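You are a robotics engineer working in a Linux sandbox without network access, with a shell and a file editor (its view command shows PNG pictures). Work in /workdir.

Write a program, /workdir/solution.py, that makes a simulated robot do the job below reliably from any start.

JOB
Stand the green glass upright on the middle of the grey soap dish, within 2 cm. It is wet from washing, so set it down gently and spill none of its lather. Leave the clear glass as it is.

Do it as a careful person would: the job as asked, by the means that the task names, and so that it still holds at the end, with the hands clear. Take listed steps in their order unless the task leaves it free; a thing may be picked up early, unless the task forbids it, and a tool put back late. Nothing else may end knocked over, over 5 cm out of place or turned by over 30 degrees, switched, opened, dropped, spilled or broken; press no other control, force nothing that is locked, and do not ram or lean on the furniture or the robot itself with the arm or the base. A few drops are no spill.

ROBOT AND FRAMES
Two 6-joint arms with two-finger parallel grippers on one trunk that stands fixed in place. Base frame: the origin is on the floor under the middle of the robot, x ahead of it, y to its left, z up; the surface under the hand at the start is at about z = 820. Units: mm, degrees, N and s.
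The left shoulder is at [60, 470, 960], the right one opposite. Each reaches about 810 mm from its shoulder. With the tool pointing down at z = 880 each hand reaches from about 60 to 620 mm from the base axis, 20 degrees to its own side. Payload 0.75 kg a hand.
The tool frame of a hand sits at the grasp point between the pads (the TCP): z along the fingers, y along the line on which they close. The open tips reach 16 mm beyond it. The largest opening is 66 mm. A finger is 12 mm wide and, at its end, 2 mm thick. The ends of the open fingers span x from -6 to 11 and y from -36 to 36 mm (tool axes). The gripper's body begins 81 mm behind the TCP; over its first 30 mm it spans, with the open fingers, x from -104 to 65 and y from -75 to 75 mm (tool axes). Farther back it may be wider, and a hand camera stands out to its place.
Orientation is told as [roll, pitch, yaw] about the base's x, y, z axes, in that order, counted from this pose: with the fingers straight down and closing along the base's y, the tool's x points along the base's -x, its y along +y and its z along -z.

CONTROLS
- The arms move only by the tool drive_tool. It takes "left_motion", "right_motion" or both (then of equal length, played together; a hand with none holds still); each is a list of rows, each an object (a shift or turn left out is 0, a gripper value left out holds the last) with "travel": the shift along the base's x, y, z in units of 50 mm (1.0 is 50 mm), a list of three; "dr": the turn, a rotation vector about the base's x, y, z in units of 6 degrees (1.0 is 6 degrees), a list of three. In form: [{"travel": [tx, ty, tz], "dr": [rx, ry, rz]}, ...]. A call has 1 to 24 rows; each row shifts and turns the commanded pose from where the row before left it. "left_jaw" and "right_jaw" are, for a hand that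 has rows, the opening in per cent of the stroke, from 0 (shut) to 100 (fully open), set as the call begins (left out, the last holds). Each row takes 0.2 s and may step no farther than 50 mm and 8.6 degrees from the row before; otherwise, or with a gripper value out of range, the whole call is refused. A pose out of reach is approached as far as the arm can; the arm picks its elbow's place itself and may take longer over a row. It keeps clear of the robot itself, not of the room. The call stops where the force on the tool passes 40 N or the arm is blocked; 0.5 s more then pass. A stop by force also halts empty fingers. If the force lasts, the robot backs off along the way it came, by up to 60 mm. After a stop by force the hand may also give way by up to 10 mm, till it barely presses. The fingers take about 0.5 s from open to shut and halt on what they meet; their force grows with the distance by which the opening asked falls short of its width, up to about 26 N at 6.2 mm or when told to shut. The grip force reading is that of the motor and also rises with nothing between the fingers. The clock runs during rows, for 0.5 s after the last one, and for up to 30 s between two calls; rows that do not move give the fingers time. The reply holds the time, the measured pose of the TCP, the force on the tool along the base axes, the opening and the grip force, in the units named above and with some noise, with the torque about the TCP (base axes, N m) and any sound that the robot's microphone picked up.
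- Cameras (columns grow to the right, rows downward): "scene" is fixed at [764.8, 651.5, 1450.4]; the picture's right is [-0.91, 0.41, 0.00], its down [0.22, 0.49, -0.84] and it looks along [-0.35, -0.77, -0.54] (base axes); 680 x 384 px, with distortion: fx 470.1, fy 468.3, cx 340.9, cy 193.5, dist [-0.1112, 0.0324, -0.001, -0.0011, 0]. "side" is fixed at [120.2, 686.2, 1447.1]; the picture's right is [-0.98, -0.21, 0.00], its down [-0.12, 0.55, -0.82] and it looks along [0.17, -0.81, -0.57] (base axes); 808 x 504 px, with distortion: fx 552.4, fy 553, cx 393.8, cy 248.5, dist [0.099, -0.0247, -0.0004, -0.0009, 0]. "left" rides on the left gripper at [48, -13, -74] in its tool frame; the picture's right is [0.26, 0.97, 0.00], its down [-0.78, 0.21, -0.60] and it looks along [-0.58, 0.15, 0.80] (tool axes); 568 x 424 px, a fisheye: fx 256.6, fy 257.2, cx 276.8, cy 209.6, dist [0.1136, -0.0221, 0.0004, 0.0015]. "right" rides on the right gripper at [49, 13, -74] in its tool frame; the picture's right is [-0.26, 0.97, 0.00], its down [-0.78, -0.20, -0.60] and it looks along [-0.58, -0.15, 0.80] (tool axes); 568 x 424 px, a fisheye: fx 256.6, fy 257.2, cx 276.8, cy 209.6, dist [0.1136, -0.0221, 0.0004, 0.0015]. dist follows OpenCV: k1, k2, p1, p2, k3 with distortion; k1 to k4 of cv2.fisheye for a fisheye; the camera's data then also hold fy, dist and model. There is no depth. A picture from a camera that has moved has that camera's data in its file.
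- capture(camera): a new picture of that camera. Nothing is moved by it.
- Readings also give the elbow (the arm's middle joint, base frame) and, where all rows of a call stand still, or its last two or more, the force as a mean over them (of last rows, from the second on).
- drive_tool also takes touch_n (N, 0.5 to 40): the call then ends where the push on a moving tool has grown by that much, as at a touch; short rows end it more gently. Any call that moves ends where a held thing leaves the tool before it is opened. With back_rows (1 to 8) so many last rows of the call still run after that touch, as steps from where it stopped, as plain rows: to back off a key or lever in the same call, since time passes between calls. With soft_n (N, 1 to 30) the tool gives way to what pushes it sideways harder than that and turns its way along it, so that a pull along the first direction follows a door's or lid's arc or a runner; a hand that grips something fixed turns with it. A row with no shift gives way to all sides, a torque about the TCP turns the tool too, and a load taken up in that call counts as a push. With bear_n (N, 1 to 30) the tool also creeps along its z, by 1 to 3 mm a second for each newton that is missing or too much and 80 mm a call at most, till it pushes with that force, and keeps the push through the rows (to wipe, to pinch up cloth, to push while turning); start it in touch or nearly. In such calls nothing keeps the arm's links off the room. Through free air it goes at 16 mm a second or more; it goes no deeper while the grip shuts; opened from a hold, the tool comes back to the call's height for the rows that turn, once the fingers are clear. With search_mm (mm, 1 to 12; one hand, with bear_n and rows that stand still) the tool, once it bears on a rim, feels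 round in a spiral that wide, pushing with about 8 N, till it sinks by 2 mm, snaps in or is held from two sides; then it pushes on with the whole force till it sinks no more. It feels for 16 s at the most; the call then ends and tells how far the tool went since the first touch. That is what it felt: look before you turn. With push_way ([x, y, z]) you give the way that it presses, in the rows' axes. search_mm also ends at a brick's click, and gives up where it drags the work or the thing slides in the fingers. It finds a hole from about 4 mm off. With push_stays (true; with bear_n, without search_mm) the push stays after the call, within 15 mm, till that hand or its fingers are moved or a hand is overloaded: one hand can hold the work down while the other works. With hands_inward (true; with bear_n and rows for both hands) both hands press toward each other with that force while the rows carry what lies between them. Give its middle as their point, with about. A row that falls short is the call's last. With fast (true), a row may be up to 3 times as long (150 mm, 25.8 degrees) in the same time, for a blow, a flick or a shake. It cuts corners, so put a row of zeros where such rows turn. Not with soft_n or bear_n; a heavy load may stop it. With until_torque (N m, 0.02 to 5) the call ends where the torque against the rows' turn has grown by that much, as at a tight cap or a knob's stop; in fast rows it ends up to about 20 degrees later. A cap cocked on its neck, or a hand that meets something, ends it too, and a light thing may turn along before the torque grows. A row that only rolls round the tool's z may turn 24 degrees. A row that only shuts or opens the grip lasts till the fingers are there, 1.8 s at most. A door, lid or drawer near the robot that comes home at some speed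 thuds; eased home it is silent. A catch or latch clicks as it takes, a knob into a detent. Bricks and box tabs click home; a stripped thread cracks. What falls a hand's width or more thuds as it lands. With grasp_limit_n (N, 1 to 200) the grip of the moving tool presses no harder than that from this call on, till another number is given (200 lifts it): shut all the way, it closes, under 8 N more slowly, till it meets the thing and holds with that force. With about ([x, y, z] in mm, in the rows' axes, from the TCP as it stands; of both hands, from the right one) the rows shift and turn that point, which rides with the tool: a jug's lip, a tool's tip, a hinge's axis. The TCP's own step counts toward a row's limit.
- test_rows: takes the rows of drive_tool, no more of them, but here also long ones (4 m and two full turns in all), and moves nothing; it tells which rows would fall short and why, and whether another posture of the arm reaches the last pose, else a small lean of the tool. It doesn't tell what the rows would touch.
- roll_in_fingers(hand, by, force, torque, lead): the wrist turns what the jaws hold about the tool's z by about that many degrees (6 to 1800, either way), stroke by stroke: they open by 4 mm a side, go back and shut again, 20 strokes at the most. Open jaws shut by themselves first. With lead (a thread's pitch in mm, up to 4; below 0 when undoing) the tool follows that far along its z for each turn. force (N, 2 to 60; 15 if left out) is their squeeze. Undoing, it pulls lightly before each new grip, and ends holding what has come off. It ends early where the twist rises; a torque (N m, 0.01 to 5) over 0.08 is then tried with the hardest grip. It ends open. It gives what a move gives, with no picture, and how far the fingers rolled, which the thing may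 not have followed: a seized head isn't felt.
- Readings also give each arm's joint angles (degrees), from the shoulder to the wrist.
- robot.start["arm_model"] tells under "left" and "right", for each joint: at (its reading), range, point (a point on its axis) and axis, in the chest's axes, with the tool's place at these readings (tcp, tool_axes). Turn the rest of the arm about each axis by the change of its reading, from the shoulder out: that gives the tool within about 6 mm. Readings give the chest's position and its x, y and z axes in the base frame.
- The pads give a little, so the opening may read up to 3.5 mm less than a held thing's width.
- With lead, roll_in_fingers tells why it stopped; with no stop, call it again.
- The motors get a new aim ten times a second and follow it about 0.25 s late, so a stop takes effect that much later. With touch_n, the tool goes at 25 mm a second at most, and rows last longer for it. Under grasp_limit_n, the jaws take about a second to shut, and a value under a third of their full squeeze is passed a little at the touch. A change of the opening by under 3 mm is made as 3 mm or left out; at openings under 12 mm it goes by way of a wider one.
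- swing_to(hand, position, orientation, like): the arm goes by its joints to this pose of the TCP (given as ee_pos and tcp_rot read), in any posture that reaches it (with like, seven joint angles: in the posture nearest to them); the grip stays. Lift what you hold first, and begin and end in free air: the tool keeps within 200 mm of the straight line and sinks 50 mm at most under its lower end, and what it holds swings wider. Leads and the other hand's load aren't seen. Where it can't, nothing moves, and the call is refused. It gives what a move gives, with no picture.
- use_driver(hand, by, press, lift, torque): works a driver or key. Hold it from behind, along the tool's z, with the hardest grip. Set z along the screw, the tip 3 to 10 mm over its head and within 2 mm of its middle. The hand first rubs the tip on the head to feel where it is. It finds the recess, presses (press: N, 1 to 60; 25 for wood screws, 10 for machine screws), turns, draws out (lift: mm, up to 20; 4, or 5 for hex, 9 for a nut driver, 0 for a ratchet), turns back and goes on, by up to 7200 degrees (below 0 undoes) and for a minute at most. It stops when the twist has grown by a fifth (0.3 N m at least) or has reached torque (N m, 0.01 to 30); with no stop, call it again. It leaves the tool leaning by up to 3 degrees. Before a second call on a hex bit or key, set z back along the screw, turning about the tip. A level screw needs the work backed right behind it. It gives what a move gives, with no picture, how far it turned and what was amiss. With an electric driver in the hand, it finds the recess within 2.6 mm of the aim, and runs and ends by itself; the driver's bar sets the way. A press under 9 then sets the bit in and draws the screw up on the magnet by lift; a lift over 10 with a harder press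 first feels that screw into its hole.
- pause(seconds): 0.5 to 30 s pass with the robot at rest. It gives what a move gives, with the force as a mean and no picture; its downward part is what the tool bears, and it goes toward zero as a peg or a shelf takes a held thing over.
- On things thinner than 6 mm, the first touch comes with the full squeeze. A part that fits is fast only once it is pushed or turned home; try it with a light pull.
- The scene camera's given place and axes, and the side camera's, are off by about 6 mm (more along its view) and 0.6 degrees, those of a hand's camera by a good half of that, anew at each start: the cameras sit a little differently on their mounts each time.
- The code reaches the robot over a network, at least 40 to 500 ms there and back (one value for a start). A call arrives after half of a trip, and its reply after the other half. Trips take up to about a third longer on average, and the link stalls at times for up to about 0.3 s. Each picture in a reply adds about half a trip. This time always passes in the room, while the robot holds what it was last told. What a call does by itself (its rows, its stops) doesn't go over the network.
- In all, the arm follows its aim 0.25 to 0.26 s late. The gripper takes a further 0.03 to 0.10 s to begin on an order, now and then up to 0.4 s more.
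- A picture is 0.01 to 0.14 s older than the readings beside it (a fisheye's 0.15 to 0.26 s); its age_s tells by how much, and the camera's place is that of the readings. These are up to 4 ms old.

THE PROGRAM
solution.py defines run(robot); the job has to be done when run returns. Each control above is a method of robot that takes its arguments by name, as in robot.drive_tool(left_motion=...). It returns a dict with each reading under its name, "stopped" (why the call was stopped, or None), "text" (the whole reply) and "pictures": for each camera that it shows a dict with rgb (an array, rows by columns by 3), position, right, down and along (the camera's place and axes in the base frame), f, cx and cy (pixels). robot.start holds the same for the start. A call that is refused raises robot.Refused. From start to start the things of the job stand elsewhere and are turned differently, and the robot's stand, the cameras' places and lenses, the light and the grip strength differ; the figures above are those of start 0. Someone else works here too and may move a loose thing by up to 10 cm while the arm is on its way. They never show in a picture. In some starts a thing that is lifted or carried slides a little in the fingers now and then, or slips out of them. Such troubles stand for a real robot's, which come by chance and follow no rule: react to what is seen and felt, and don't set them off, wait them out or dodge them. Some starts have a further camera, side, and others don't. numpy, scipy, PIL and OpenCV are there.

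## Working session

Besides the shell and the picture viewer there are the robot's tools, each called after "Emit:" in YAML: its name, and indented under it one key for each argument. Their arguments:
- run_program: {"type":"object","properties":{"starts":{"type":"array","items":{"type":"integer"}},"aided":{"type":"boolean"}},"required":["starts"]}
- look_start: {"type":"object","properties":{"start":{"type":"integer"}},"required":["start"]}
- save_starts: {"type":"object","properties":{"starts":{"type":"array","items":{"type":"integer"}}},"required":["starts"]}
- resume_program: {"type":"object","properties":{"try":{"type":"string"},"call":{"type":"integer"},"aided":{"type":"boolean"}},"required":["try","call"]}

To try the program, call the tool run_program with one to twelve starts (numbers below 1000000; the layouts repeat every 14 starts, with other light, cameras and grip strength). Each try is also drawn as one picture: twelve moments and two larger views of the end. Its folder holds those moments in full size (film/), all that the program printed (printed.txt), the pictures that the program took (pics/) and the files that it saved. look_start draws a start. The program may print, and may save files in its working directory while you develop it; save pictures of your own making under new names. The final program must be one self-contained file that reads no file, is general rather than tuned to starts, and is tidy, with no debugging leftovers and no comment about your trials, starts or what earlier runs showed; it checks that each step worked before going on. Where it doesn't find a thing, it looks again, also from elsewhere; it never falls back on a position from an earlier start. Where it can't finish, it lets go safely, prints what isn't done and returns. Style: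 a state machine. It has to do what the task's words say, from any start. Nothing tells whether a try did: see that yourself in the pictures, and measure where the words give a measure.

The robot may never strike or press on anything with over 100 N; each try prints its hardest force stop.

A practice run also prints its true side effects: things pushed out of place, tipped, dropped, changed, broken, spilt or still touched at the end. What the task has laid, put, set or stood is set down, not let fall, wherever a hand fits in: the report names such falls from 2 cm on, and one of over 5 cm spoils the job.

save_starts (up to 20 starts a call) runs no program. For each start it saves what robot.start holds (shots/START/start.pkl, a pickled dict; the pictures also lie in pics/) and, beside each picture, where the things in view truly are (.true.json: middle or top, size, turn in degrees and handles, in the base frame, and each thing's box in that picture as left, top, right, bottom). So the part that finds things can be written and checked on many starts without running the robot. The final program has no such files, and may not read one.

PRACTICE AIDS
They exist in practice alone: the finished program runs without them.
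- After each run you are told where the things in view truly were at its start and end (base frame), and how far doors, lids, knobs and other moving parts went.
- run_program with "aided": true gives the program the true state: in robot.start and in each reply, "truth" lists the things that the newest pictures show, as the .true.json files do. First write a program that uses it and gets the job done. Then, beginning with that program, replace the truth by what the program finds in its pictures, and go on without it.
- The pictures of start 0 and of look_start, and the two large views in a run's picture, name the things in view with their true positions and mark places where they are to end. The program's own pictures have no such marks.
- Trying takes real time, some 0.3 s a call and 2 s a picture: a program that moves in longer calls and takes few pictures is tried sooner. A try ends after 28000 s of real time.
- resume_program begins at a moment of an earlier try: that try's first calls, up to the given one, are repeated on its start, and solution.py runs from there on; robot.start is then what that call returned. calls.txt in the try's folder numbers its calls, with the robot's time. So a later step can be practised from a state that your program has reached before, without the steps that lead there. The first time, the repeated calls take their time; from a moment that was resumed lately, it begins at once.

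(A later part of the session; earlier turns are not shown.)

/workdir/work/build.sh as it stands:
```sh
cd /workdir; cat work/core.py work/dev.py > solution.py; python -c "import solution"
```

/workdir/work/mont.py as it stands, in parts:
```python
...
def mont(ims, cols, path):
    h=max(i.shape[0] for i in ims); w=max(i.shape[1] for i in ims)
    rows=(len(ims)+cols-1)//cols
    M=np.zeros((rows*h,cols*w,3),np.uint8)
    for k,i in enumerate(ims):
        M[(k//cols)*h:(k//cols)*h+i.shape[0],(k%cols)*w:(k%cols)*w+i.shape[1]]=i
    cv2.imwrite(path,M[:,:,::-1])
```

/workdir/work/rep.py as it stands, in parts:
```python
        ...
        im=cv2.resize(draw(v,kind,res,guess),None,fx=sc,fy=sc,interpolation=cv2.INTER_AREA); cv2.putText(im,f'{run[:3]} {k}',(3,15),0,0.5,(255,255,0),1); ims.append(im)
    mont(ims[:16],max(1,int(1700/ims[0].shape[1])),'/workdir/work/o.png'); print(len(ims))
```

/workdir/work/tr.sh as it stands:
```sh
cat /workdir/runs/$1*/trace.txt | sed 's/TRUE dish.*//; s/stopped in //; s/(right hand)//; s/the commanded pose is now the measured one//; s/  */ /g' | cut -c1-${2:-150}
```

View /workdir/runs/028_start74/film.png

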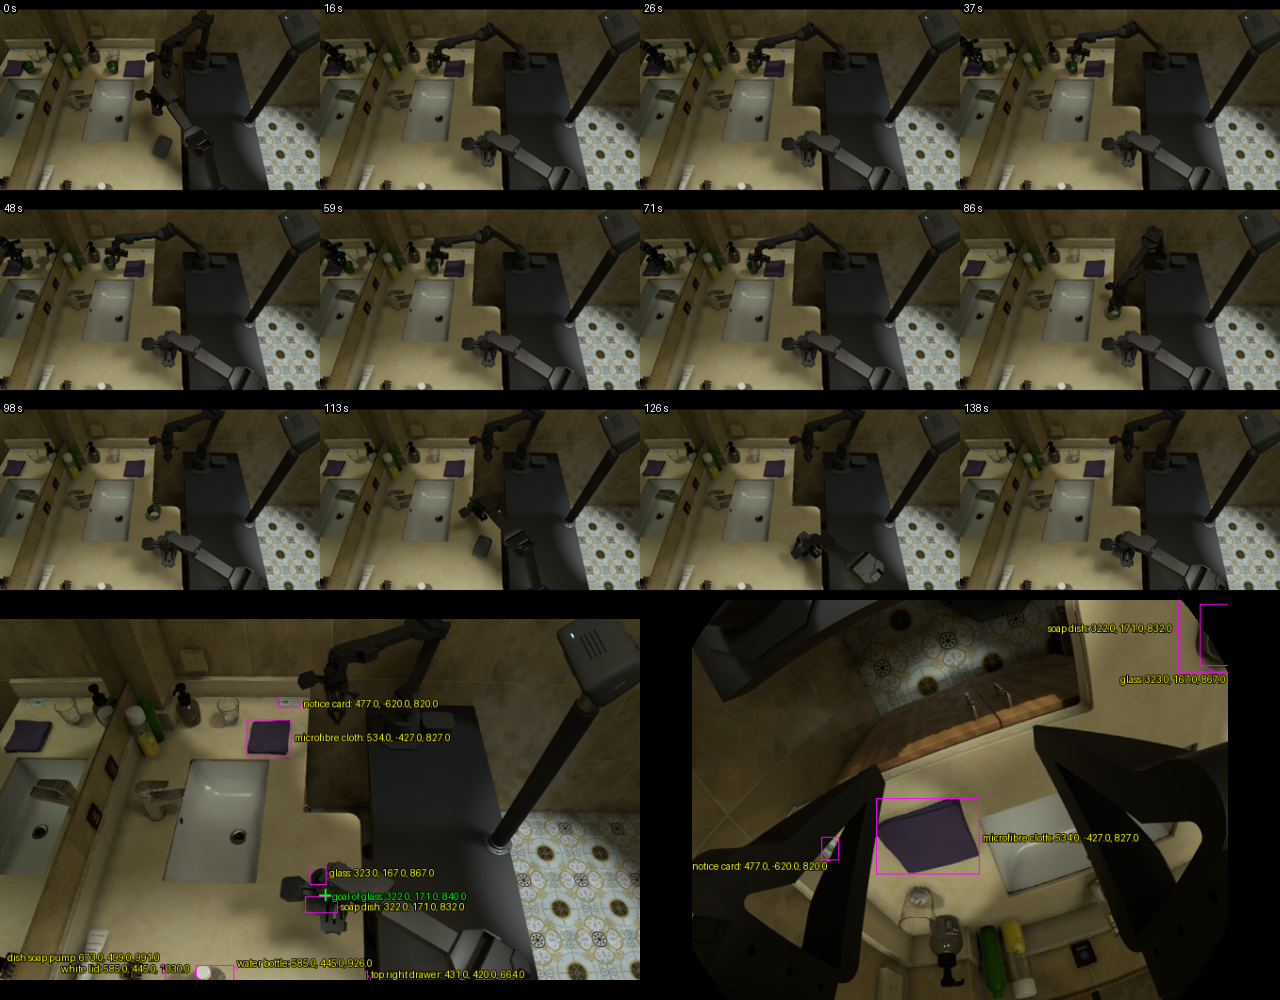

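```bash
cd /workdir; for s in 73 74 76; do echo $s $(ls runs/028_start$s/pics/*.png | xargs -n1 basename | sed 's/.png//' | tr '\n' ' '); done; cat work/mont.py
```

```text
73 000_left 000_right 000_scene 000_side 005_right 008_right 010_right 013_right 019_right 038_right 040_right 043_right 045_right 050_right 053_right 071_left 073_left 076_left 081_left 097_left 099_left 101_left 104_left 109_left 111_left 126_left
74 000_left 000_right 000_scene 000_side 004_right 006_right 008_right 013_right 029_right 032_right 034_right 042_right 055_right 058_right 060_right 065_right 068_right 085_left 087_left 090_left 096_left 098_left 115_left
76 000_left 000_right 000_scene 000_side 005_right 008_right 010_right 012_right 019_right 039_right 042_right 044_right 046_right 053_right 068_right 071_right 073_right 075_right 082_right 085_right 103_left 105_left 108_left 112_left 115_left 130_left
import pickle, numpy as np, cv2, sys
def load(s): return pickle.load(open(f'/workdir/shots/{s}/start.pkl','rb'))
def mont(ims, cols, path):
    h=max(i.shape[0] for i in ims); w=max(i.shape[1] for i in ims)
    rows=(len(ims)+cols-1)//cols
    M=np.zeros((rows*h,cols*w,3),np.uint8)
    for k,i in enumerate(ims):
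        M[(k//cols)*h:(k//cols)*h+i.shape[0],(k%cols)*w:(k%cols)*w+i.shape[1]]=i
    cv2.imwrite(path,M[:,:,::-1])
```

```bash
cd /workdir/work; python - <<'E'
from mont import *
sel={73:['013_right','019_right','045_right','050_right','076_left','081_left','104_left','109_left'],74:['008_right','013_right','034_right','042_right','060_right','065_right','068_right','096_left'],76:['012_right','019_right','046_right','053_right','075_right','082_right','085_right','130_left']}
ims=[]
for s,l in sel.items():
    for n in l:
        im=cv2.imread(f'/workdir/runs/028_start{s}/pics/{n}.png')[:,:,::-1]
        im=(255*(im/255.)**0.6).astype(np.uint8)
        im=cv2.resize(im,None,fx=0.62,fy=0.62,interpolation=cv2.INTER_AREA); cv2.putText(im,f'{s} {n}',(3,15),0,0.5,(255,255,0),1); ims.append(im)
mont(ims,4,'/workdir/work/o.png')
E
```

```text
(no output)
```

View /workdir/work/o.png

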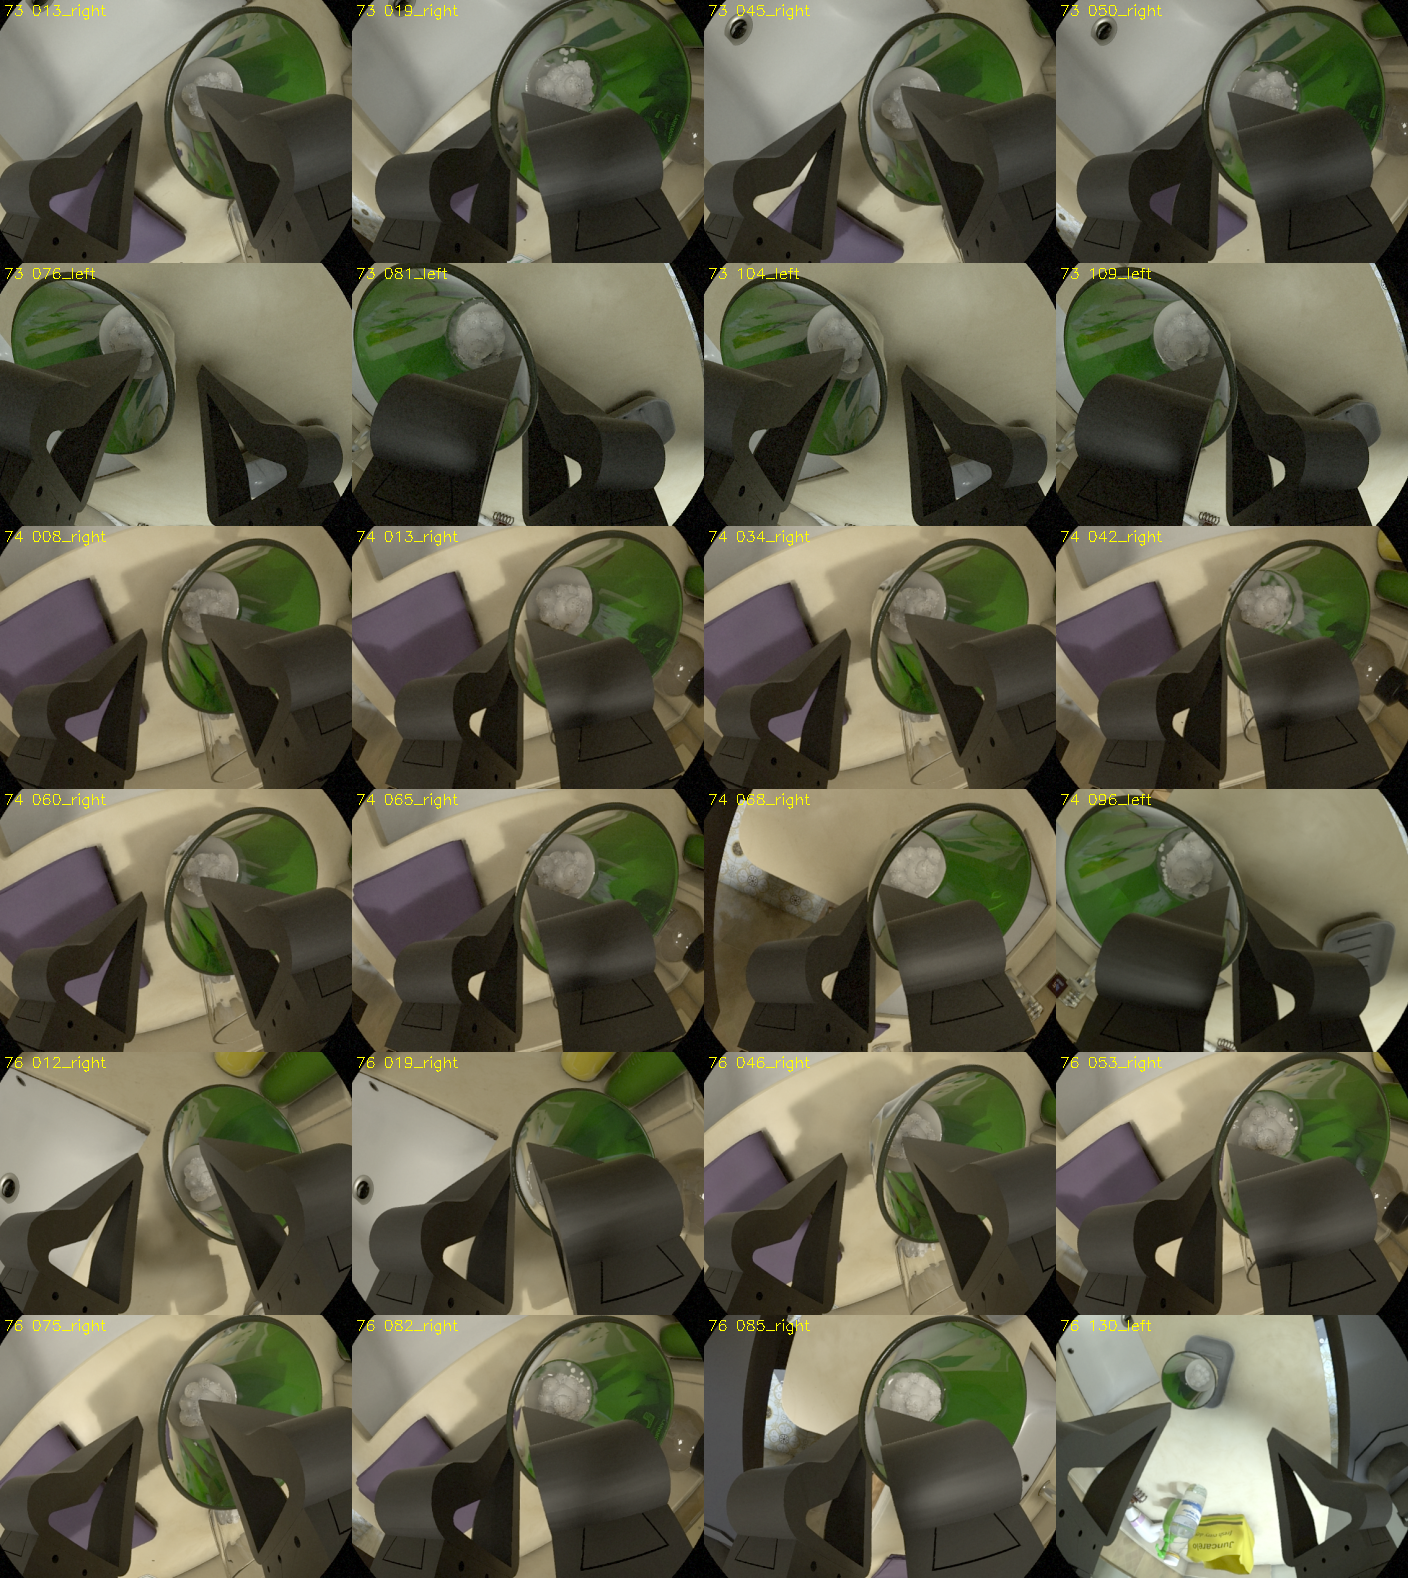

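```bash
cd /workdir/work; sh build.sh
```

```text
(no output)
```

Emit:
run_program:
  starts: [73,74,76]
  aided: true

```text
start 73: the program ran to its end; ended at 143 s after 83 calls; force stops 0; side effects: none; picture: runs/029_start73/film.png
truly, at the start (base frame, mm): glass middle [710.0, -373.0, 857.0], turned 57.0 degrees; soap dish middle [340.0, 200.0, 832.0], turned 180.0 degrees; white lid middle [585.0, 445.0, 1030.0], turned -60.0 degrees; microfibre cloth middle [534.0, -427.0, 827.0], its own corners [[467.0, -348.0, 821.0], [465.0, -361.0, 823.0], [461.0, -359.0, 827.0], [472.0, -351.0, 831.0]], 27% lying open; water bottle middle [585.0, 445.0, 926.0], turned -60.0 degrees
truly, at the end (base frame, mm): glass middle [340.0, 199.0, 867.0], turned 145.0 degrees; soap dish middle [340.0, 200.0, 832.0], turned 180.0 degrees; white lid middle [585.0, 445.0, 1030.0], turned -60.0 degrees; water bottle middle [585.0, 445.0, 926.0], turned -60.0 degrees; microfibre cloth middle [534.0, -427.0, 827.0], its own corners [[467.0, -348.0, 821.0], [465.0, -361.0, 823.0], [461.0, -359.0, 827.0], [472.0, -351.0, 831.0]], 27% lying open; dish soap pump middle [673.0, 499.0, 991.0], slid to -0.0 (shut 0.0, open 15.0); top right drawer middle [431.0, 420.0, 664.0], slid to 0.0 (shut 0.0, open 380.0); notice card middle [477.0, -620.0, 820.0], turned -90.0 degrees
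truly, parts that move: dish soap pump slides from 0 (shut) to 15 (open) mm: -0 at the start, -0 to -0 on the way, -0 at the end; top right drawer slides from 0 (shut) to 380 (open) mm: 0 at the start, 0 to 0 on the way, 0 at the end; tap lever turns from 0 (shut) to 25 (open) degrees: -0 at the start, -0 to -0 on the way, -0 at the end; drain stopper turns from 0 (shut) to 90 (open) degrees: 90 at the start, 90 to 90 on the way, 90 at the end; temperature lever turns from -45 (shut) to 45 (open) degrees: -3 at the start, -3 to -3 on the way, -3 at the end; foam soap pump slides from 0 (shut) to 15 (open) mm: -0 at the start, -0 to -0 on the way, -0 at the end; socket lid turns from 0 (shut) to 100 (open) degrees: -0 at the start, -0 to -0 on the way, -0 at the end
The green glass stands on the soap dish, 2 mm from its middle.

start 74: the program ran to its end; ended at 84 s after 55 calls; force stops 0; side effects: none; picture: runs/029_start74/film.png
truly, at the start (base frame, mm): glass middle [682.0, -403.0, 857.0], turned 62.0 degrees; soap dish middle [322.0, 171.0, 832.0], turned 70.0 degrees; microfibre cloth middle [534.0, -427.0, 827.0], its own corners [[467.0, -348.0, 821.0], [465.0, -361.0, 823.0], [461.0, -359.0, 827.0], [472.0, -351.0, 831.0]], 27% lying open
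truly, at the end (base frame, mm): glass middle [317.0, 169.0, 867.0], turned 114.0 degrees; soap dish middle [322.0, 171.0, 832.0], turned 70.0 degrees; white lid middle [585.0, 445.0, 1030.0], turned -60.0 degrees; water bottle middle [585.0, 445.0, 926.0], turned -60.0 degrees; microfibre cloth middle [534.0, -427.0, 827.0], its own corners [[467.0, -348.0, 821.0], [465.0, -361.0, 823.0], [461.0, -359.0, 827.0], [472.0, -351.0, 831.0]], 27% lying open; dish soap pump middle [673.0, 499.0, 991.0], slid to -0.0 (shut 0.0, open 15.0); top right drawer middle [431.0, 420.0, 664.0], slid to 0.0 (shut 0.0, open 380.0); notice card middle [477.0, -620.0, 820.0], turned -90.0 degrees
truly, parts that move: dish soap pump slides from 0 (shut) to 15 (open) mm: -0 at the start, -0 to -0 on the way, -0 at the end; top right drawer slides from 0 (shut) to 380 (open) mm: 0 at the start, 0 to 0 on the way, 0 at the end; foam soap pump slides from 0 (shut) to 15 (open) mm: -0 at the start, -0 to -0 on the way, -0 at the end; socket lid turns from 0 (shut) to 100 (open) degrees: -0 at the start, -0 to -0 on the way, -0 at the end; tap lever turns from 0 (shut) to 25 (open) degrees: -0 at the start, -0 to -0 on the way, -0 at the end; temperature lever turns from -45 (shut) to 45 (open) degrees: -3 at the start, -3 to -3 on the way, -3 at the end; drain stopper turns from 0 (shut) to 90 (open) degrees: 90 at the start, 90 to 90 on the way, 90 at the end
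The green glass stands on the soap dish, 4 mm from its middle.

start 76: the program ran to its end; ended at 120 s after 83 calls; force stops 2, the hardest at 40 N; side effects: none; picture: runs/029_start76/film.png
truly, at the start (base frame, mm): glass middle [786.0, -393.0, 857.0], turned -138.0 degrees; soap dish middle [422.0, 159.0, 832.0], turned -126.0 degrees; water bottle middle [585.0, 445.0, 926.0], turned -60.0 degrees
truly, at the end (base frame, mm): glass middle [427.0, 163.0, 867.0], turned -22.0 degrees; soap dish middle [422.0, 159.0, 832.0], turned -126.0 degrees; white lid middle [585.0, 445.0, 1030.0], turned -60.0 degrees; water bottle middle [585.0, 445.0, 926.0], turned -60.0 degrees; microfibre cloth middle [534.0, -427.0, 827.0], its own corners [[467.0, -348.0, 821.0], [465.0, -361.0, 823.0], [461.0, -359.0, 827.0], [472.0, -351.0, 831.0]], 27% lying open; dish soap pump middle [673.0, 499.0, 991.0], slid to -0.0 (shut 0.0, open 15.0); top right drawer middle [431.0, 420.0, 664.0], slid to 0.0 (shut 0.0, open 380.0); notice card middle [477.0, -620.0, 820.0], turned -90.0 degrees
truly, parts that move: top right drawer slides from 0 (shut) to 380 (open) mm: 0 at the start, 0 to 0 on the way, 0 at the end; tap lever turns from 0 (shut) to 25 (open) degrees: -0 at the start, -0 to -0 on the way, -0 at the end; temperature lever turns from -45 (shut) to 45 (open) degrees: -3 at the start, -3 to -3 on the way, -3 at the end; drain stopper turns from 0 (shut) to 90 (open) degrees: 90 at the start, 90 to 90 on the way, 90 at the end; foam soap pump slides from 0 (shut) to 15 (open) mm: -0 at the start, -0 to -0 on the way, -0 at the end; socket lid turns from 0 (shut) to 100 (open) degrees: -0 at the start, -0 to -0 on the way, -0 at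 the end; dish soap pump slides from 0 (shut) to 15 (open) mm: -0 at the start, -0 to -0 on the way, -0 at the end
The green glass stands on the soap dish, 7 mm from its middle.
```

```bash
cd /workdir/work; cp core.py ../solution.py; for s in 73 74 76; do echo "== $s"; sh tr.sh 029_start$s 130 | grep -A5 " LIFT" | grep -v "^--" | grep -v goal; done
```

```text
== 73
 25.5 LIFT right [ 680.3 -362.6 863.2] w 4.2 tilt 15 elbow 47
 25.5 held [ 3.5 38.1 -14.7] [ 13.9 13.2 -54. ]
 28.1 cap 19 right TRUE glass [715.0, -372.0, 902.0] tilt 11 
 28.1 glass q0.40 NONE
 28.1 ALIGN right [ 682. -363.9 904.3] w 4.2 tilt 15 elbow 40
 64.0 LIFT right [ 685.1 -356. 863.2] w 6.7 tilt 20 elbow 51
 64.0 held [ 2.7 38.8 -15.8] [ 19.1 13.6 -52.3]
 66.7 cap 49 right TRUE glass [721.0, -373.0, 885.0] tilt 10 
 66.7 glass q0.63 mid [ 719.6 -375.2 880.9] axis [-2. 4.] d [ 5.7 5.8 -7.4]
 66.7 CARRY right [ 684. -358. 903.2] w 3.4 tilt 20 elbow 46
 73.5 cap 52 right TRUE glass [376.0, 10.0, 909.0] tilt 7 
 112.7 LIFT left [365.6 38.7 872.5] w 3.0 tilt 0 elbow 81
 112.7 held [ 1.7 -37.2 -11.6] [ 1.2 -12.3 -55.9]
 115.4 cap 81 left TRUE glass [386.0, 8.0, 899.0] tilt 1 
 115.4 glass q0.83 mid [386.9 7.5 895.3] axis [-1.4 0.4] d [ 1.2 -1.6 0.8]
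 115.4 CARRY left [366.5 38.2 913.6] w 3.0 tilt 0 elbow 76
 115.4 SIGHT left [366.5 38.2 913.6] w 3.0 tilt 0 elbow 76
== 74
 17.9 LIFT right [ 644. -403.2 865.2] w 2.7 tilt 0 elbow 57
 17.9 held [ 2.4 38.9 -16.2] [ 4.2 11.9 -55.9]
 20.3 cap 15 right TRUE glass [679.0, -401.0, 899.0] tilt 3 
 20.3 glass q0.53 mid [ 677. -397.1 894.1] axis [-0.9 3.8] d [-0.3 1.5 3. ]
 20.3 CARRY right [ 641.9 -402.6 906. ] w 2.7 tilt 0 elbow 52
 26.5 cap 18 right TRUE glass [375.0, -33.0, 907.0] tilt 5 
 57.7 LIFT left [363.4 0.5 869.8] w 2.4 tilt 0 elbow 70
 57.7 held [ 0.3 -38.2 -14.4] [ -1.2 -13.4 -55.7]
 60.1 cap 46 left TRUE glass [377.0, -42.0, 898.0] tilt 3 
 60.1 glass q0.86 mid [382.6 -36.2 891.3] axis [0. 2.3] d [ 0.5 -3.7 -6.5]
 60.1 CARRY left [364.1 -1.3 914.3] w 2.2 tilt 0 elbow 64
 60.1 SIGHT left [364.1 -1.3 914.3] w 2.2 tilt 0 elbow 64
== 76
 22.0 LIFT right [ 770.6 -365.9 877.6] w 8.4 tilt 40 elbow 37
 22.0 held [-2.2 36. 0.6] [ 35.6 18.9 -40.7]
 23.4 cap 19 right TRUE glass [788.0, -392.0, 866.0] tilt 5 
 23.4 glass q0.57 mid [ 795.2 -393.1 851.9] axis [-6.6 -2. ] d [-0. -0.9 -0.8]
 23.4 ALIGN right [ 769.6 -365.3 883.2] w 8.4 tilt 40 elbow 35
 53.4 LIFT right [ 694.7 -384.2 864.2] w 7.2 tilt 20 elbow 49
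 53.4 held [ 2.5 38.7 -15.8] [ 18.2 15.4 -52.1]
 56.0 cap 49 right TRUE glass [722.0, -404.0, 904.0] tilt 5 
 56.0 glass q0.53 mid [ 722.5 -406.5 895. ] axis [0.3 0.1] d [-0.9 0.8 2.2]
 56.0 CARRY right [ 696.5 -385.1 907.9] w 7.2 tilt 20 elbow 40
 62.2 cap 52 right TRUE glass [347.0, -25.0, 883.0] tilt 8 
 94.4 LIFT left [314.4 -7.2 874.2] w 3.6 tilt 0 elbow 76
 94.4 held [ 1.9 -38.1 -16.7] [ 3.1 -8.2 -56.6]
 96.6 cap 81 left TRUE glass [340.0, -29.0, 893.0] tilt 1 
 96.6 glass q0.87 mid [332.6 -40.5 896.6] axis [-3.8 1.1] d [-0. -1.3 -0. ]
 96.6 CARRY left [316.1 -7.6 910.6] w 3.6 tilt 0 elbow 72
 96.6 SIGHT left [316.1 -7.6 910.6] w 3.6 tilt 0 elbow 72
```

```bash
cd /workdir; cmp solution.py work/core.py && cmp solution.py runs/028_start72/solution.py && echo same
```

```text
same
```

Emit:
run_program:
  starts: [84,85,86,87,88,89,90,91,92,93,94,95]
  aided: false

```text
start 84: the program ran to its end; ended at 87 s after 58 calls; force stops 0; side effects: none; picture: runs/030_start84/film.png
truly, at the start (base frame, mm): glass middle [694.0, -426.0, 857.0], turned -161.0 degrees; soap dish middle [301.0, 194.0, 832.0], turned -100.0 degrees; microfibre cloth middle [534.0, -477.0, 827.0], its own corners [[467.0, -398.0, 821.0], [465.0, -411.0, 823.0], [461.0, -409.0, 827.0], [472.0, -401.0, 831.0]], 27% lying open; glass middle [685.0, -558.0, 862.0], turned -90.0 degrees; notice card middle [477.0, -670.0, 820.0], turned -90.0 degrees; white lid middle [585.0, 395.0, 1030.0], turned -60.0 degrees
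truly, at the end (base frame, mm): glass middle [298.0, 194.0, 867.0], turned -110.0 degrees; soap dish middle [301.0, 194.0, 832.0], turned -100.0 degrees; white lid middle [585.0, 395.0, 1030.0], turned -60.0 degrees; water bottle middle [585.0, 395.0, 926.0], turned -60.0 degrees; microfibre cloth middle [534.0, -477.0, 827.0], its own corners [[467.0, -398.0, 821.0], [465.0, -411.0, 823.0], [461.0, -409.0, 827.0], [472.0, -401.0, 831.0]], 27% lying open; dish soap pump middle [673.0, 449.0, 991.0], slid to -0.0 (shut 0.0, open 15.0); top right drawer middle [431.0, 370.0, 664.0], slid to 0.0 (shut 0.0, open 380.0); paper bag middle [572.0, 597.0, 881.0]; dish soap bottle middle [675.0, 455.0, 889.0], turned -70.0 degrees; face cloth middle [577.0, 594.0, 833.0], its own corners [[518.0, 656.0, 825.0], [514.0, 647.0, 830.0], [499.0, 637.0, 832.0], [520.0, 656.0, 840.0]], 28% lying open
truly, parts that move: dish soap pump slides from 0 (shut) to 15 (open) mm: -0 at the start, -0 to -0 on the way, -0 at the end; top right drawer slides from 0 (shut) to 380 (open) mm: 0 at the start, 0 to 0 on the way, 0 at the end; foam soap pump slides from 0 (shut) to 15 (open) mm: -0 at the start, -0 to -0 on the way, -0 at the end; socket lid turns from 0 (shut) to 100 (open) degrees: -0 at the start, -0 to -0 on the way, -0 at the end; tap lever turns from 0 (shut) to 25 (open) degrees: -0 at the start, -0 to -0 on the way, -0 at the end; temperature lever turns from -45 (shut) to 45 (open) degrees: -3 at the start, -3 to -3 on the way, -3 at the end; drain stopper turns from 0 (shut) to 90 (open) degrees: 90 at the start, 90 to 90 on the way, 90 at the end
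The green glass stands on the soap dish, 3 mm from its middle.

start 85: the program ran to its end; ended at 85 s after 54 calls; force stops 0; side effects: none; picture: runs/030_start85/film.png
truly, at the start (base frame, mm): glass middle [686.0, -400.0, 857.0], turned 21.0 degrees; soap dish middle [320.0, 156.0, 832.0], turned 82.0 degrees; microfibre cloth middle [534.0, -427.0, 827.0], its own corners [[467.0, -348.0, 821.0], [465.0, -361.0, 823.0], [461.0, -359.0, 827.0], [472.0, -351.0, 831.0]], 27% lying open; notice card middle [477.0, -620.0, 820.0], turned -90.0 degrees; glass middle [685.0, -512.0, 862.0], turned -90.0 degrees; drain stopper middle [628.0, -98.0, 669.0], turned to 90.0 degrees (shut 0.0, open 90.0)
truly, at the end (base frame, mm): glass middle [318.0, 153.0, 867.0], turned 63.0 degrees; soap dish middle [320.0, 156.0, 832.0], turned 83.0 degrees; white lid middle [585.0, 445.0, 1030.0], turned -60.0 degrees; water bottle middle [585.0, 445.0, 926.0], turned -60.0 degrees; microfibre cloth middle [534.0, -427.0, 827.0], its own corners [[467.0, -348.0, 821.0], [465.0, -361.0, 823.0], [461.0, -359.0, 827.0], [472.0, -351.0, 831.0]], 27% lying open; dish soap pump middle [673.0, 499.0, 991.0], slid to -0.0 (shut 0.0, open 15.0); top right drawer middle [431.0, 420.0, 664.0], slid to 0.0 (shut 0.0, open 380.0); notice card middle [477.0, -620.0, 820.0], turned -90.0 degrees
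truly, parts that move: drain stopper turns from 0 (shut) to 90 (open) degrees: 90 at the start, 90 to 90 on the way, 90 at the end; dish soap pump slides from 0 (shut) to 15 (open) mm: -0 at the start, -0 to -0 on the way, -0 at the end; foam soap pump slides from 0 (shut) to 15 (open) mm: -0 at the start, -0 to -0 on the way, -0 at the end; socket lid turns from 0 (shut) to 100 (open) degrees: -0 at the start, -0 to -0 on the way, -0 at the end; tap lever turns from 0 (shut) to 25 (open) degrees: -0 at the start, -0 to -0 on the way, -0 at the end; temperature lever turns from -45 (shut) to 45 (open) degrees: -3 at the start, -3 to -3 on the way, -3 at the end; top right drawer slides from 0 (shut) to 380 (open) mm: 0 at the start, 0 to 0 on the way, 0 at the end
The green glass stands on the soap dish, 3 mm from its middle.

start 86: the program ran to its end; ended at 84 s after 53 calls; force stops 0; side effects: none; picture: runs/030_start86/film.png
truly, at the start (base frame, mm): glass middle [704.0, -426.0, 857.0], turned -179.0 degrees; soap dish middle [402.0, 137.0, 832.0], turned 97.0 degrees; microfibre cloth middle [534.0, -427.0, 827.0], its own corners [[467.0, -348.0, 821.0], [465.0, -361.0, 823.0], [461.0, -359.0, 827.0], [472.0, -351.0, 831.0]], 27% lying open; notice card middle [477.0, -620.0, 820.0], turned -90.0 degrees; glass middle [684.0, -533.0, 862.0], turned -90.0 degrees; white lid middle [585.0, 445.0, 1030.0], turned -60.0 degrees; water bottle middle [585.0, 445.0, 926.0], turned -60.0 degrees
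truly, at the end (base frame, mm): glass middle [405.0, 131.0, 867.0], turned -105.0 degrees; soap dish middle [402.0, 137.0, 832.0], turned 97.0 degrees; white lid middle [585.0, 445.0, 1030.0], turned -60.0 degrees; microfibre cloth middle [534.0, -427.0, 827.0], its own corners [[467.0, -348.0, 821.0], [465.0, -361.0, 823.0], [461.0, -359.0, 827.0], [472.0, -351.0, 831.0]], 27% lying open; water bottle middle [585.0, 445.0, 926.0], turned -60.0 degrees; dish soap pump middle [673.0, 499.0, 991.0], slid to -0.0 (shut 0.0, open 15.0); notice card middle [477.0, -620.0, 820.0], turned -90.0 degrees
truly, parts that move: dish soap pump slides from 0 (shut) to 15 (open) mm: -0 at the start, -0 to -0 on the way, -0 at the end; foam soap pump slides from 0 (shut) to 15 (open) mm: -0 at the start, -0 to -0 on the way, -0 at the end; socket lid turns from 0 (shut) to 100 (open) degrees: -0 at the start, -0 to -0 on the way, -0 at the end; tap lever turns from 0 (shut) to 25 (open) degrees: -0 at the start, -0 to -0 on the way, -0 at the end; temperature lever turns from -45 (shut) to 45 (open) degrees: -3 at the start, -3 to -3 on the way, -3 at the end; drain stopper turns from 0 (shut) to 90 (open) degrees: 90 at the start, 90 to 90 on the way, 90 at the end
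The green glass stands on the soap dish, 8 mm from its middle.

start 87: the program ran to its end; ended at 96 s after 54 calls; force stops 0; side effects: none; picture: runs/030_start87/film.png
truly, at the start (base frame, mm): glass middle [710.0, -373.0, 857.0], turned 57.0 degrees; soap dish middle [340.0, 200.0, 832.0], turned 180.0 degrees; microfibre cloth middle [534.0, -427.0, 827.0], its own corners [[467.0, -348.0, 821.0], [465.0, -361.0, 823.0], [461.0, -359.0, 827.0], [472.0, -351.0, 831.0]], 27% lying open; water bottle middle [585.0, 445.0, 926.0], turned -60.0 degrees
truly, at the end (base frame, mm): glass middle [336.0, 203.0, 867.0], turned 120.0 degrees; soap dish middle [340.0, 200.0, 832.0], turned 180.0 degrees; white lid middle [585.0, 445.0, 1030.0], turned -60.0 degrees; water bottle middle [585.0, 445.0, 926.0], turned -60.0 degrees; microfibre cloth middle [534.0, -427.0, 827.0], its own corners [[467.0, -348.0, 821.0], [465.0, -361.0, 823.0], [461.0, -359.0, 827.0], [472.0, -351.0, 831.0]], 27% lying open; dish soap pump middle [673.0, 499.0, 991.0], slid to -0.0 (shut 0.0, open 15.0); top right drawer middle [431.0, 420.0, 664.0], slid to 0.0 (shut 0.0, open 380.0); notice card middle [477.0, -620.0, 820.0], turned -90.0 degrees
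truly, parts that move: dish soap pump slides from 0 (shut) to 15 (open) mm: -0 at the start, -0 to -0 on the way, -0 at the end; top right drawer slides from 0 (shut) to 380 (open) mm: 0 at the start, 0 to 0 on the way, 0 at the end; tap lever turns from 0 (shut) to 25 (open) degrees: -0 at the start, -0 to -0 on the way, -0 at the end; drain stopper turns from 0 (shut) to 90 (open) degrees: 90 at the start, 90 to 90 on the way, 90 at the end; temperature lever turns from -45 (shut) to 45 (open) degrees: -3 at the start, -3 to -3 on the way, -3 at the end; foam soap pump slides from 0 (shut) to 15 (open) mm: -0 at the start, -0 to -0 on the way, -0 at the end; socket lid turns from 0 (shut) to 100 (open) degrees: -0 at the start, -0 to -0 on the way, -0 at the end
The green glass stands on the soap dish, 4 mm from its middle.

start 88: the program ran to its end; ended at 81 s after 55 calls; force stops 0; side effects: none; picture: runs/030_start88/film.png
truly, at the start (base frame, mm): glass middle [682.0, -403.0, 857.0], turned 62.0 degrees; soap dish middle [322.0, 171.0, 832.0], turned 70.0 degrees; microfibre cloth middle [534.0, -427.0, 827.0], its own corners [[467.0, -348.0, 821.0], [465.0, -361.0, 823.0], [461.0, -359.0, 827.0], [472.0, -351.0, 831.0]], 27% lying open
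truly, at the end (base frame, mm): glass middle [318.0, 170.0, 867.0], turned 114.0 degrees; soap dish middle [322.0, 171.0, 832.0], turned 70.0 degrees; white lid middle [585.0, 445.0, 1030.0], turned -60.0 degrees; water bottle middle [585.0, 445.0, 926.0], turned -60.0 degrees; microfibre cloth middle [534.0, -427.0, 827.0], its own corners [[467.0, -348.0, 821.0], [465.0, -361.0, 823.0], [461.0, -359.0, 827.0], [472.0, -351.0, 831.0]], 27% lying open; dish soap pump middle [673.0, 499.0, 991.0], slid to -0.0 (shut 0.0, open 15.0); top right drawer middle [431.0, 420.0, 664.0], slid to 0.0 (shut 0.0, open 380.0); notice card middle [477.0, -620.0, 820.0], turned -90.0 degrees
truly, parts that move: dish soap pump slides from 0 (shut) to 15 (open) mm: -0 at the start, -0 to -0 on the way, -0 at the end; top right drawer slides from 0 (shut) to 380 (open) mm: 0 at the start, 0 to 0 on the way, 0 at the end; foam soap pump slides from 0 (shut) to 15 (open) mm: -0 at the start, -0 to -0 on the way, -0 at the end; socket lid turns from 0 (shut) to 100 (open) degrees: -0 at the start, -0 to -0 on the way, -0 at the end; tap lever turns from 0 (shut) to 25 (open) degrees: -0 at the start, -0 to -0 on the way, -0 at the end; temperature lever turns from -45 (shut) to 45 (open) degrees: -3 at the start, -3 to -3 on the way, -3 at the end; drain stopper turns from 0 (shut) to 90 (open) degrees: 90 at the start, 90 to 90 on the way, 90 at the end
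The green glass stands on the soap dish, 3 mm from its middle.

start 89: the program ran to its end; ended at 98 s after 56 calls; force stops 0; side effects: none; picture: runs/030_start89/film.png
truly, at the start (base frame, mm): glass middle [671.0, -386.0, 857.0], turned 28.0 degrees; soap dish middle [324.0, 156.0, 832.0], turned 178.0 degrees; microfibre cloth middle [534.0, -427.0, 827.0], its own corners [[467.0, -348.0, 821.0], [465.0, -361.0, 823.0], [461.0, -359.0, 827.0], [472.0, -351.0, 831.0]], 27% lying open
truly, at the end (base frame, mm): glass middle [325.0, 156.0, 867.0], turned 77.0 degrees; soap dish middle [324.0, 156.0, 832.0], turned 178.0 degrees; white lid middle [585.0, 445.0, 1030.0], turned -60.0 degrees; water bottle middle [585.0, 445.0, 926.0], turned -60.0 degrees; microfibre cloth middle [534.0, -427.0, 827.0], its own corners [[467.0, -348.0, 821.0], [465.0, -361.0, 823.0], [461.0, -359.0, 827.0], [472.0, -351.0, 831.0]], 27% lying open; dish soap pump middle [673.0, 499.0, 991.0], slid to -0.0 (shut 0.0, open 15.0); top right drawer middle [431.0, 420.0, 664.0], slid to 0.0 (shut 0.0, open 380.0); notice card middle [477.0, -620.0, 820.0], turned -90.0 degrees
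truly, parts that move: dish soap pump slides from 0 (shut) to 15 (open) mm: -0 at the start, -0 to -0 on the way, -0 at the end; foam soap pump slides from 0 (shut) to 15 (open) mm: -0 at the start, -0 to -0 on the way, -0 at the end; socket lid turns from 0 (shut) to 100 (open) degrees: -0 at the start, -0 to -0 on the way, -0 at the end; tap lever turns from 0 (shut) to 25 (open) degrees: -0 at the start, -0 to -0 on the way, -0 at the end; temperature lever turns from -45 (shut) to 45 (open) degrees: -3 at the start, -3 to -3 on the way, -3 at the end; drain stopper turns from 0 (shut) to 90 (open) degrees: 90 at the start, 90 to 90 on the way, 90 at the end; top right drawer slides from 0 (shut) to 380 (open) mm: 0 at the start, 0 to 0 on the way, 0 at the end
The green glass stands on the soap dish, 2 mm from its middle.

start 90: the program ran to its end; ended at 124 s after 103 calls; force stops 3, the hardest at 40 N; side effects: glass green tipped; something was spilt; picture: runs/030_start90/film.png
truly, at the start (base frame, mm): glass middle [786.0, -393.0, 857.0], turned -138.0 degrees; soap dish middle [422.0, 159.0, 832.0], turned -126.0 degrees; microfibre cloth middle [534.0, -427.0, 827.0], its own corners [[467.0, -348.0, 821.0], [465.0, -361.0, 823.0], [461.0, -359.0, 827.0], [472.0, -351.0, 831.0]], 27% lying open; notice card middle [477.0, -620.0, 820.0], turned -90.0 degrees
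truly, at the end (base frame, mm): glass middle [506.0, -174.0, 856.0], turned -106.0 degrees; soap dish middle [422.0, 159.0, 832.0], turned -126.0 degrees; white lid middle [585.0, 445.0, 1030.0], turned -60.0 degrees; microfibre cloth middle [534.0, -427.0, 827.0], its own corners [[467.0, -348.0, 821.0], [465.0, -361.0, 823.0], [461.0, -359.0, 827.0], [472.0, -351.0, 831.0]], 27% lying open; water bottle middle [585.0, 445.0, 926.0], turned -60.0 degrees; dish soap pump middle [673.0, 499.0, 991.0], slid to -0.0 (shut 0.0, open 15.0); top right drawer middle [431.0, 420.0, 664.0], slid to 0.0 (shut 0.0, open 380.0); notice card middle [477.0, -620.0, 820.0], turned -90.0 degrees
truly, parts that move: dish soap pump slides from 0 (shut) to 15 (open) mm: -0 at the start, -0 to -0 on the way, -0 at the end; top right drawer slides from 0 (shut) to 380 (open) mm: 0 at the start, 0 to 0 on the way, 0 at the end; tap lever turns from 0 (shut) to 25 (open) degrees: -0 at the start, -0 to -0 on the way, -0 at the end; drain stopper turns from 0 (shut) to 90 (open) degrees: 90 at the start, 90 to 90 on the way, 90 at the end; temperature lever turns from -45 (shut) to 45 (open) degrees: -3 at the start, -3 to -3 on the way, -3 at the end; foam soap pump slides from 0 (shut) to 15 (open) mm: -0 at the start, -0 to -0 on the way, -0 at the end; socket lid turns from 0 (shut) to 100 (open) degrees: -0 at the start, -0 to -0 on the way, -0 at the end; brown hair clip wing turns from 0 (shut) to 50 (open) degrees: -0 at the start, -0 to -0 on the way, -0 at the end
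CARRY was stopped: stopped in row 16 (right hand): the held thing left the tool; the commanded pose is now the measured one
Not done: the green glass isn't known to stand on the soap dish, as the dish, or the glass standing on the counter, can't be found.

start 91: the program ran to its end; ended at 133 s after 78 calls; force stops 0; side effects: none; picture: runs/030_start91/film.png
truly, at the start (base frame, mm): glass middle [734.0, -397.0, 857.0], turned -80.0 degrees; soap dish middle [423.0, 261.0, 832.0], turned -18.0 degrees
truly, at the end (base frame, mm): glass middle [426.0, 260.0, 867.0], turned 9.0 degrees; soap dish middle [423.0, 261.0, 832.0], turned -18.0 degrees; white lid middle [635.0, 445.0, 1030.0], turned -60.0 degrees; water bottle middle [635.0, 445.0, 926.0], turned -60.0 degrees; microfibre cloth middle [584.0, -427.0, 827.0], its own corners [[517.0, -348.0, 821.0], [515.0, -361.0, 823.0], [511.0, -359.0, 827.0], [522.0, -351.0, 831.0]], 27% lying open
truly, parts that move: drain stopper turns from 0 (shut) to 90 (open) degrees: 90 at the start, 90 to 90 on the way, 90 at the end; tap lever turns from 0 (shut) to 25 (open) degrees: -0 at the start, -0 to -0 on the way, -0 at the end; temperature lever turns from -45 (shut) to 45 (open) degrees: -3 at the start, -3 to -3 on the way, -3 at the end; foam soap pump slides from 0 (shut) to 15 (open) mm: -0 at the start, -0 to -0 on the way, -0 at the end; socket lid turns from 0 (shut) to 100 (open) degrees: -0 at the start, -0 to -0 on the way, -0 at the end; dish soap pump slides from 0 (shut) to 15 (open) mm: -0 at the start, -0 to -0 on the way, -0 at the end
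The green glass stands on the soap dish, 4 mm from its middle.

start 92: the program ran to its end; ended at 96 s after 54 calls; force stops 0; side effects: none; picture: runs/030_start92/film.png
truly, at the start (base frame, mm): glass middle [673.0, -403.0, 857.0], turned 102.0 degrees; soap dish middle [327.0, 234.0, 832.0], turned 24.0 degrees; microfibre cloth middle [534.0, -427.0, 827.0], its own corners [[467.0, -348.0, 821.0], [465.0, -361.0, 823.0], [461.0, -359.0, 827.0], [472.0, -351.0, 831.0]], 27% lying open; white lid middle [585.0, 445.0, 1030.0], turned -60.0 degrees; notice card middle [477.0, -620.0, 820.0], turned -90.0 degrees; water bottle middle [585.0, 445.0, 926.0], turned -60.0 degrees; glass middle [685.0, -514.0, 862.0], turned -90.0 degrees
truly, at the end (base frame, mm): glass middle [327.0, 231.0, 867.0], turned 169.0 degrees; soap dish middle [327.0, 234.0, 832.0], turned 24.0 degrees; white lid middle [585.0, 445.0, 1030.0], turned -60.0 degrees; water bottle middle [585.0, 445.0, 926.0], turned -60.0 degrees; microfibre cloth middle [534.0, -427.0, 827.0], its own corners [[467.0, -348.0, 821.0], [465.0, -361.0, 823.0], [461.0, -359.0, 827.0], [472.0, -351.0, 831.0]], 27% lying open; dish soap pump middle [673.0, 499.0, 991.0], slid to -0.0 (shut 0.0, open 15.0); top right drawer middle [431.0, 420.0, 664.0], slid to 0.0 (shut 0.0, open 380.0); notice card middle [477.0, -620.0, 820.0], turned -90.0 degrees
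truly, parts that move: dish soap pump slides from 0 (shut) to 15 (open) mm: -0 at the start, -0 to -0 on the way, -0 at the end; foam soap pump slides from 0 (shut) to 15 (open) mm: -0 at the start, -0 to -0 on the way, -0 at the end; socket lid turns from 0 (shut) to 100 (open) degrees: -0 at the start, -0 to -0 on the way, -0 at the end; tap lever turns from 0 (shut) to 25 (open) degrees: -0 at the start, -0 to -0 on the way, -0 at the end; temperature lever turns from -45 (shut) to 45 (open) degrees: -3 at the start, -3 to -3 on the way, -3 at the end; drain stopper turns from 0 (shut) to 90 (open) degrees: 90 at the start, 90 to 90 on the way, 90 at the end; top right drawer slides from 0 (shut) to 380 (open) mm: 0 at the start, 0 to 0 on the way, 0 at the end
The green glass stands on the soap dish, 3 mm from its middle.

start 93: the program ran to its end; ended at 116 s after 78 calls; force stops 0; side effects: none; picture: runs/030_start93/film.png
truly, at the start (base frame, mm): glass middle [761.0, -399.0, 857.0], turned 164.0 degrees; soap dish middle [424.0, 213.0, 832.0], turned 16.0 degrees; microfibre cloth middle [584.0, -427.0, 827.0], its own corners [[517.0, -348.0, 821.0], [515.0, -361.0, 823.0], [511.0, -359.0, 827.0], [522.0, -351.0, 831.0]], 27% lying open; white lid middle [635.0, 445.0, 1030.0], turned -60.0 degrees
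truly, at the end (base frame, mm): glass middle [424.0, 214.0, 867.0], turned -124.0 degrees; soap dish middle [424.0, 213.0, 832.0], turned 16.0 degrees; white lid middle [635.0, 445.0, 1030.0], turned -60.0 degrees; water bottle middle [635.0, 445.0, 926.0], turned -60.0 degrees; microfibre cloth middle [584.0, -427.0, 827.0], its own corners [[517.0, -348.0, 821.0], [515.0, -361.0, 823.0], [511.0, -359.0, 827.0], [522.0, -351.0, 831.0]], 27% lying open
truly, parts that move: tap lever turns from 0 (shut) to 25 (open) degrees: -0 at the start, -0 to -0 on the way, -0 at the end; drain stopper turns from 0 (shut) to 90 (open) degrees: 90 at the start, 90 to 90 on the way, 90 at the end; temperature lever turns from -45 (shut) to 45 (open) degrees: -3 at the start, -3 to -3 on the way, -3 at the end; foam soap pump slides from 0 (shut) to 15 (open) mm: -0 at the start, -0 to -0 on the way, -0 at the end; socket lid turns from 0 (shut) to 100 (open) degrees: -0 at the start, -0 to -0 on the way, -0 at the end; dish soap pump slides from 0 (shut) to 15 (open) mm: -0 at the start, -0 to -0 on the way, -0 at the end
The green glass stands on the soap dish, 1 mm from its middle.

start 94: the program ran to its end; ended at 85 s after 54 calls; force stops 0; side effects: none; picture: runs/030_start94/film.png
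truly, at the start (base frame, mm): glass middle [690.0, -383.0, 857.0], turned -103.0 degrees; soap dish middle [338.0, 235.0, 832.0], turned -33.0 degrees; white lid middle [585.0, 445.0, 1030.0], turned -60.0 degrees; water bottle middle [585.0, 445.0, 926.0], turned -60.0 degrees
truly, at the end (base frame, mm): glass middle [339.0, 233.0, 867.0], turned -49.0 degrees; soap dish middle [338.0, 235.0, 832.0], turned -33.0 degrees; white lid middle [585.0, 445.0, 1030.0], turned -60.0 degrees; water bottle middle [585.0, 445.0, 926.0], turned -60.0 degrees; microfibre cloth middle [534.0, -427.0, 827.0], its own corners [[467.0, -348.0, 821.0], [465.0, -361.0, 823.0], [461.0, -359.0, 827.0], [472.0, -351.0, 831.0]], 27% lying open; dish soap pump middle [673.0, 499.0, 991.0], slid to -0.0 (shut 0.0, open 15.0); top right drawer middle [431.0, 420.0, 664.0], slid to 0.0 (shut 0.0, open 380.0); notice card middle [477.0, -620.0, 820.0], turned -90.0 degrees
truly, parts that move: dish soap pump slides from 0 (shut) to 15 (open) mm: -0 at the start, -0 to -0 on the way, -0 at the end; top right drawer slides from 0 (shut) to 380 (open) mm: 0 at the start, 0 to 0 on the way, 0 at the end; foam soap pump slides from 0 (shut) to 15 (open) mm: -0 at the start, -0 to -0 on the way, -0 at the end; socket lid turns from 0 (shut) to 100 (open) degrees: -0 at the start, -0 to -0 on the way, -0 at the end; tap lever turns from 0 (shut) to 25 (open) degrees: -0 at the start, -0 to -0 on the way, -0 at the end; temperature lever turns from -45 (shut) to 45 (open) degrees: -3 at the start, -3 to -3 on the way, -3 at the end; drain stopper turns from 0 (shut) to 90 (open) degrees: 90 at the start, 90 to 90 on the way, 90 at the end
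The green glass stands on the soap dish, 2 mm from its middle.

start 95: the program ran to its end; ended at 147 s after 100 calls; force stops 0; side effects: none; picture: runs/030_start95/film.png
truly, at the start (base frame, mm): glass middle [731.0, -375.0, 857.0], turned -164.0 degrees; soap dish middle [305.0, 147.0, 832.0], turned 67.0 degrees; microfibre cloth middle [534.0, -427.0, 827.0], its own corners [[467.0, -348.0, 821.0], [465.0, -361.0, 823.0], [461.0, -359.0, 827.0], [472.0, -351.0, 831.0]], 27% lying open
truly, at the end (base frame, mm): glass middle [314.0, 148.0, 867.0], turned -90.0 degrees; soap dish middle [305.0, 147.0, 832.0], turned 67.0 degrees; white lid middle [585.0, 445.0, 1030.0], turned -60.0 degrees; water bottle middle [585.0, 445.0, 926.0], turned -60.0 degrees; microfibre cloth middle [534.0, -427.0, 827.0], its own corners [[467.0, -348.0, 821.0], [465.0, -361.0, 823.0], [461.0, -359.0, 827.0], [472.0, -351.0, 831.0]], 27% lying open; dish soap pump middle [673.0, 499.0, 991.0], slid to -0.0 (shut 0.0, open 15.0); top right drawer middle [431.0, 420.0, 664.0], slid to 0.0 (shut 0.0, open 380.0); notice card middle [477.0, -620.0, 820.0], turned -90.0 degrees
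truly, parts that move: tap lever turns from 0 (shut) to 25 (open) degrees: -0 at the start, -0 to -0 on the way, -0 at the end; drain stopper turns from 0 (shut) to 90 (open) degrees: 90 at the start, 90 to 90 on the way, 90 at the end; temperature lever turns from -45 (shut) to 45 (open) degrees: -3 at the start, -3 to -3 on the way, -3 at the end; foam soap pump slides from 0 (shut) to 15 (open) mm: -0 at the start, -0 to -0 on the way, -0 at the end; socket lid turns from 0 (shut) to 100 (open) degrees: -0 at the start, -0 to -0 on the way, -0 at the end; dish soap pump slides from 0 (shut) to 15 (open) mm: -0 at the start, -0 to -0 on the way, -0 at the end; top right drawer slides from 0 (shut) to 380 (open) mm: 0 at the start, 0 to 0 on the way, 0 at the end
The green glass stands on the soap dish, 10 mm from its middle.
```

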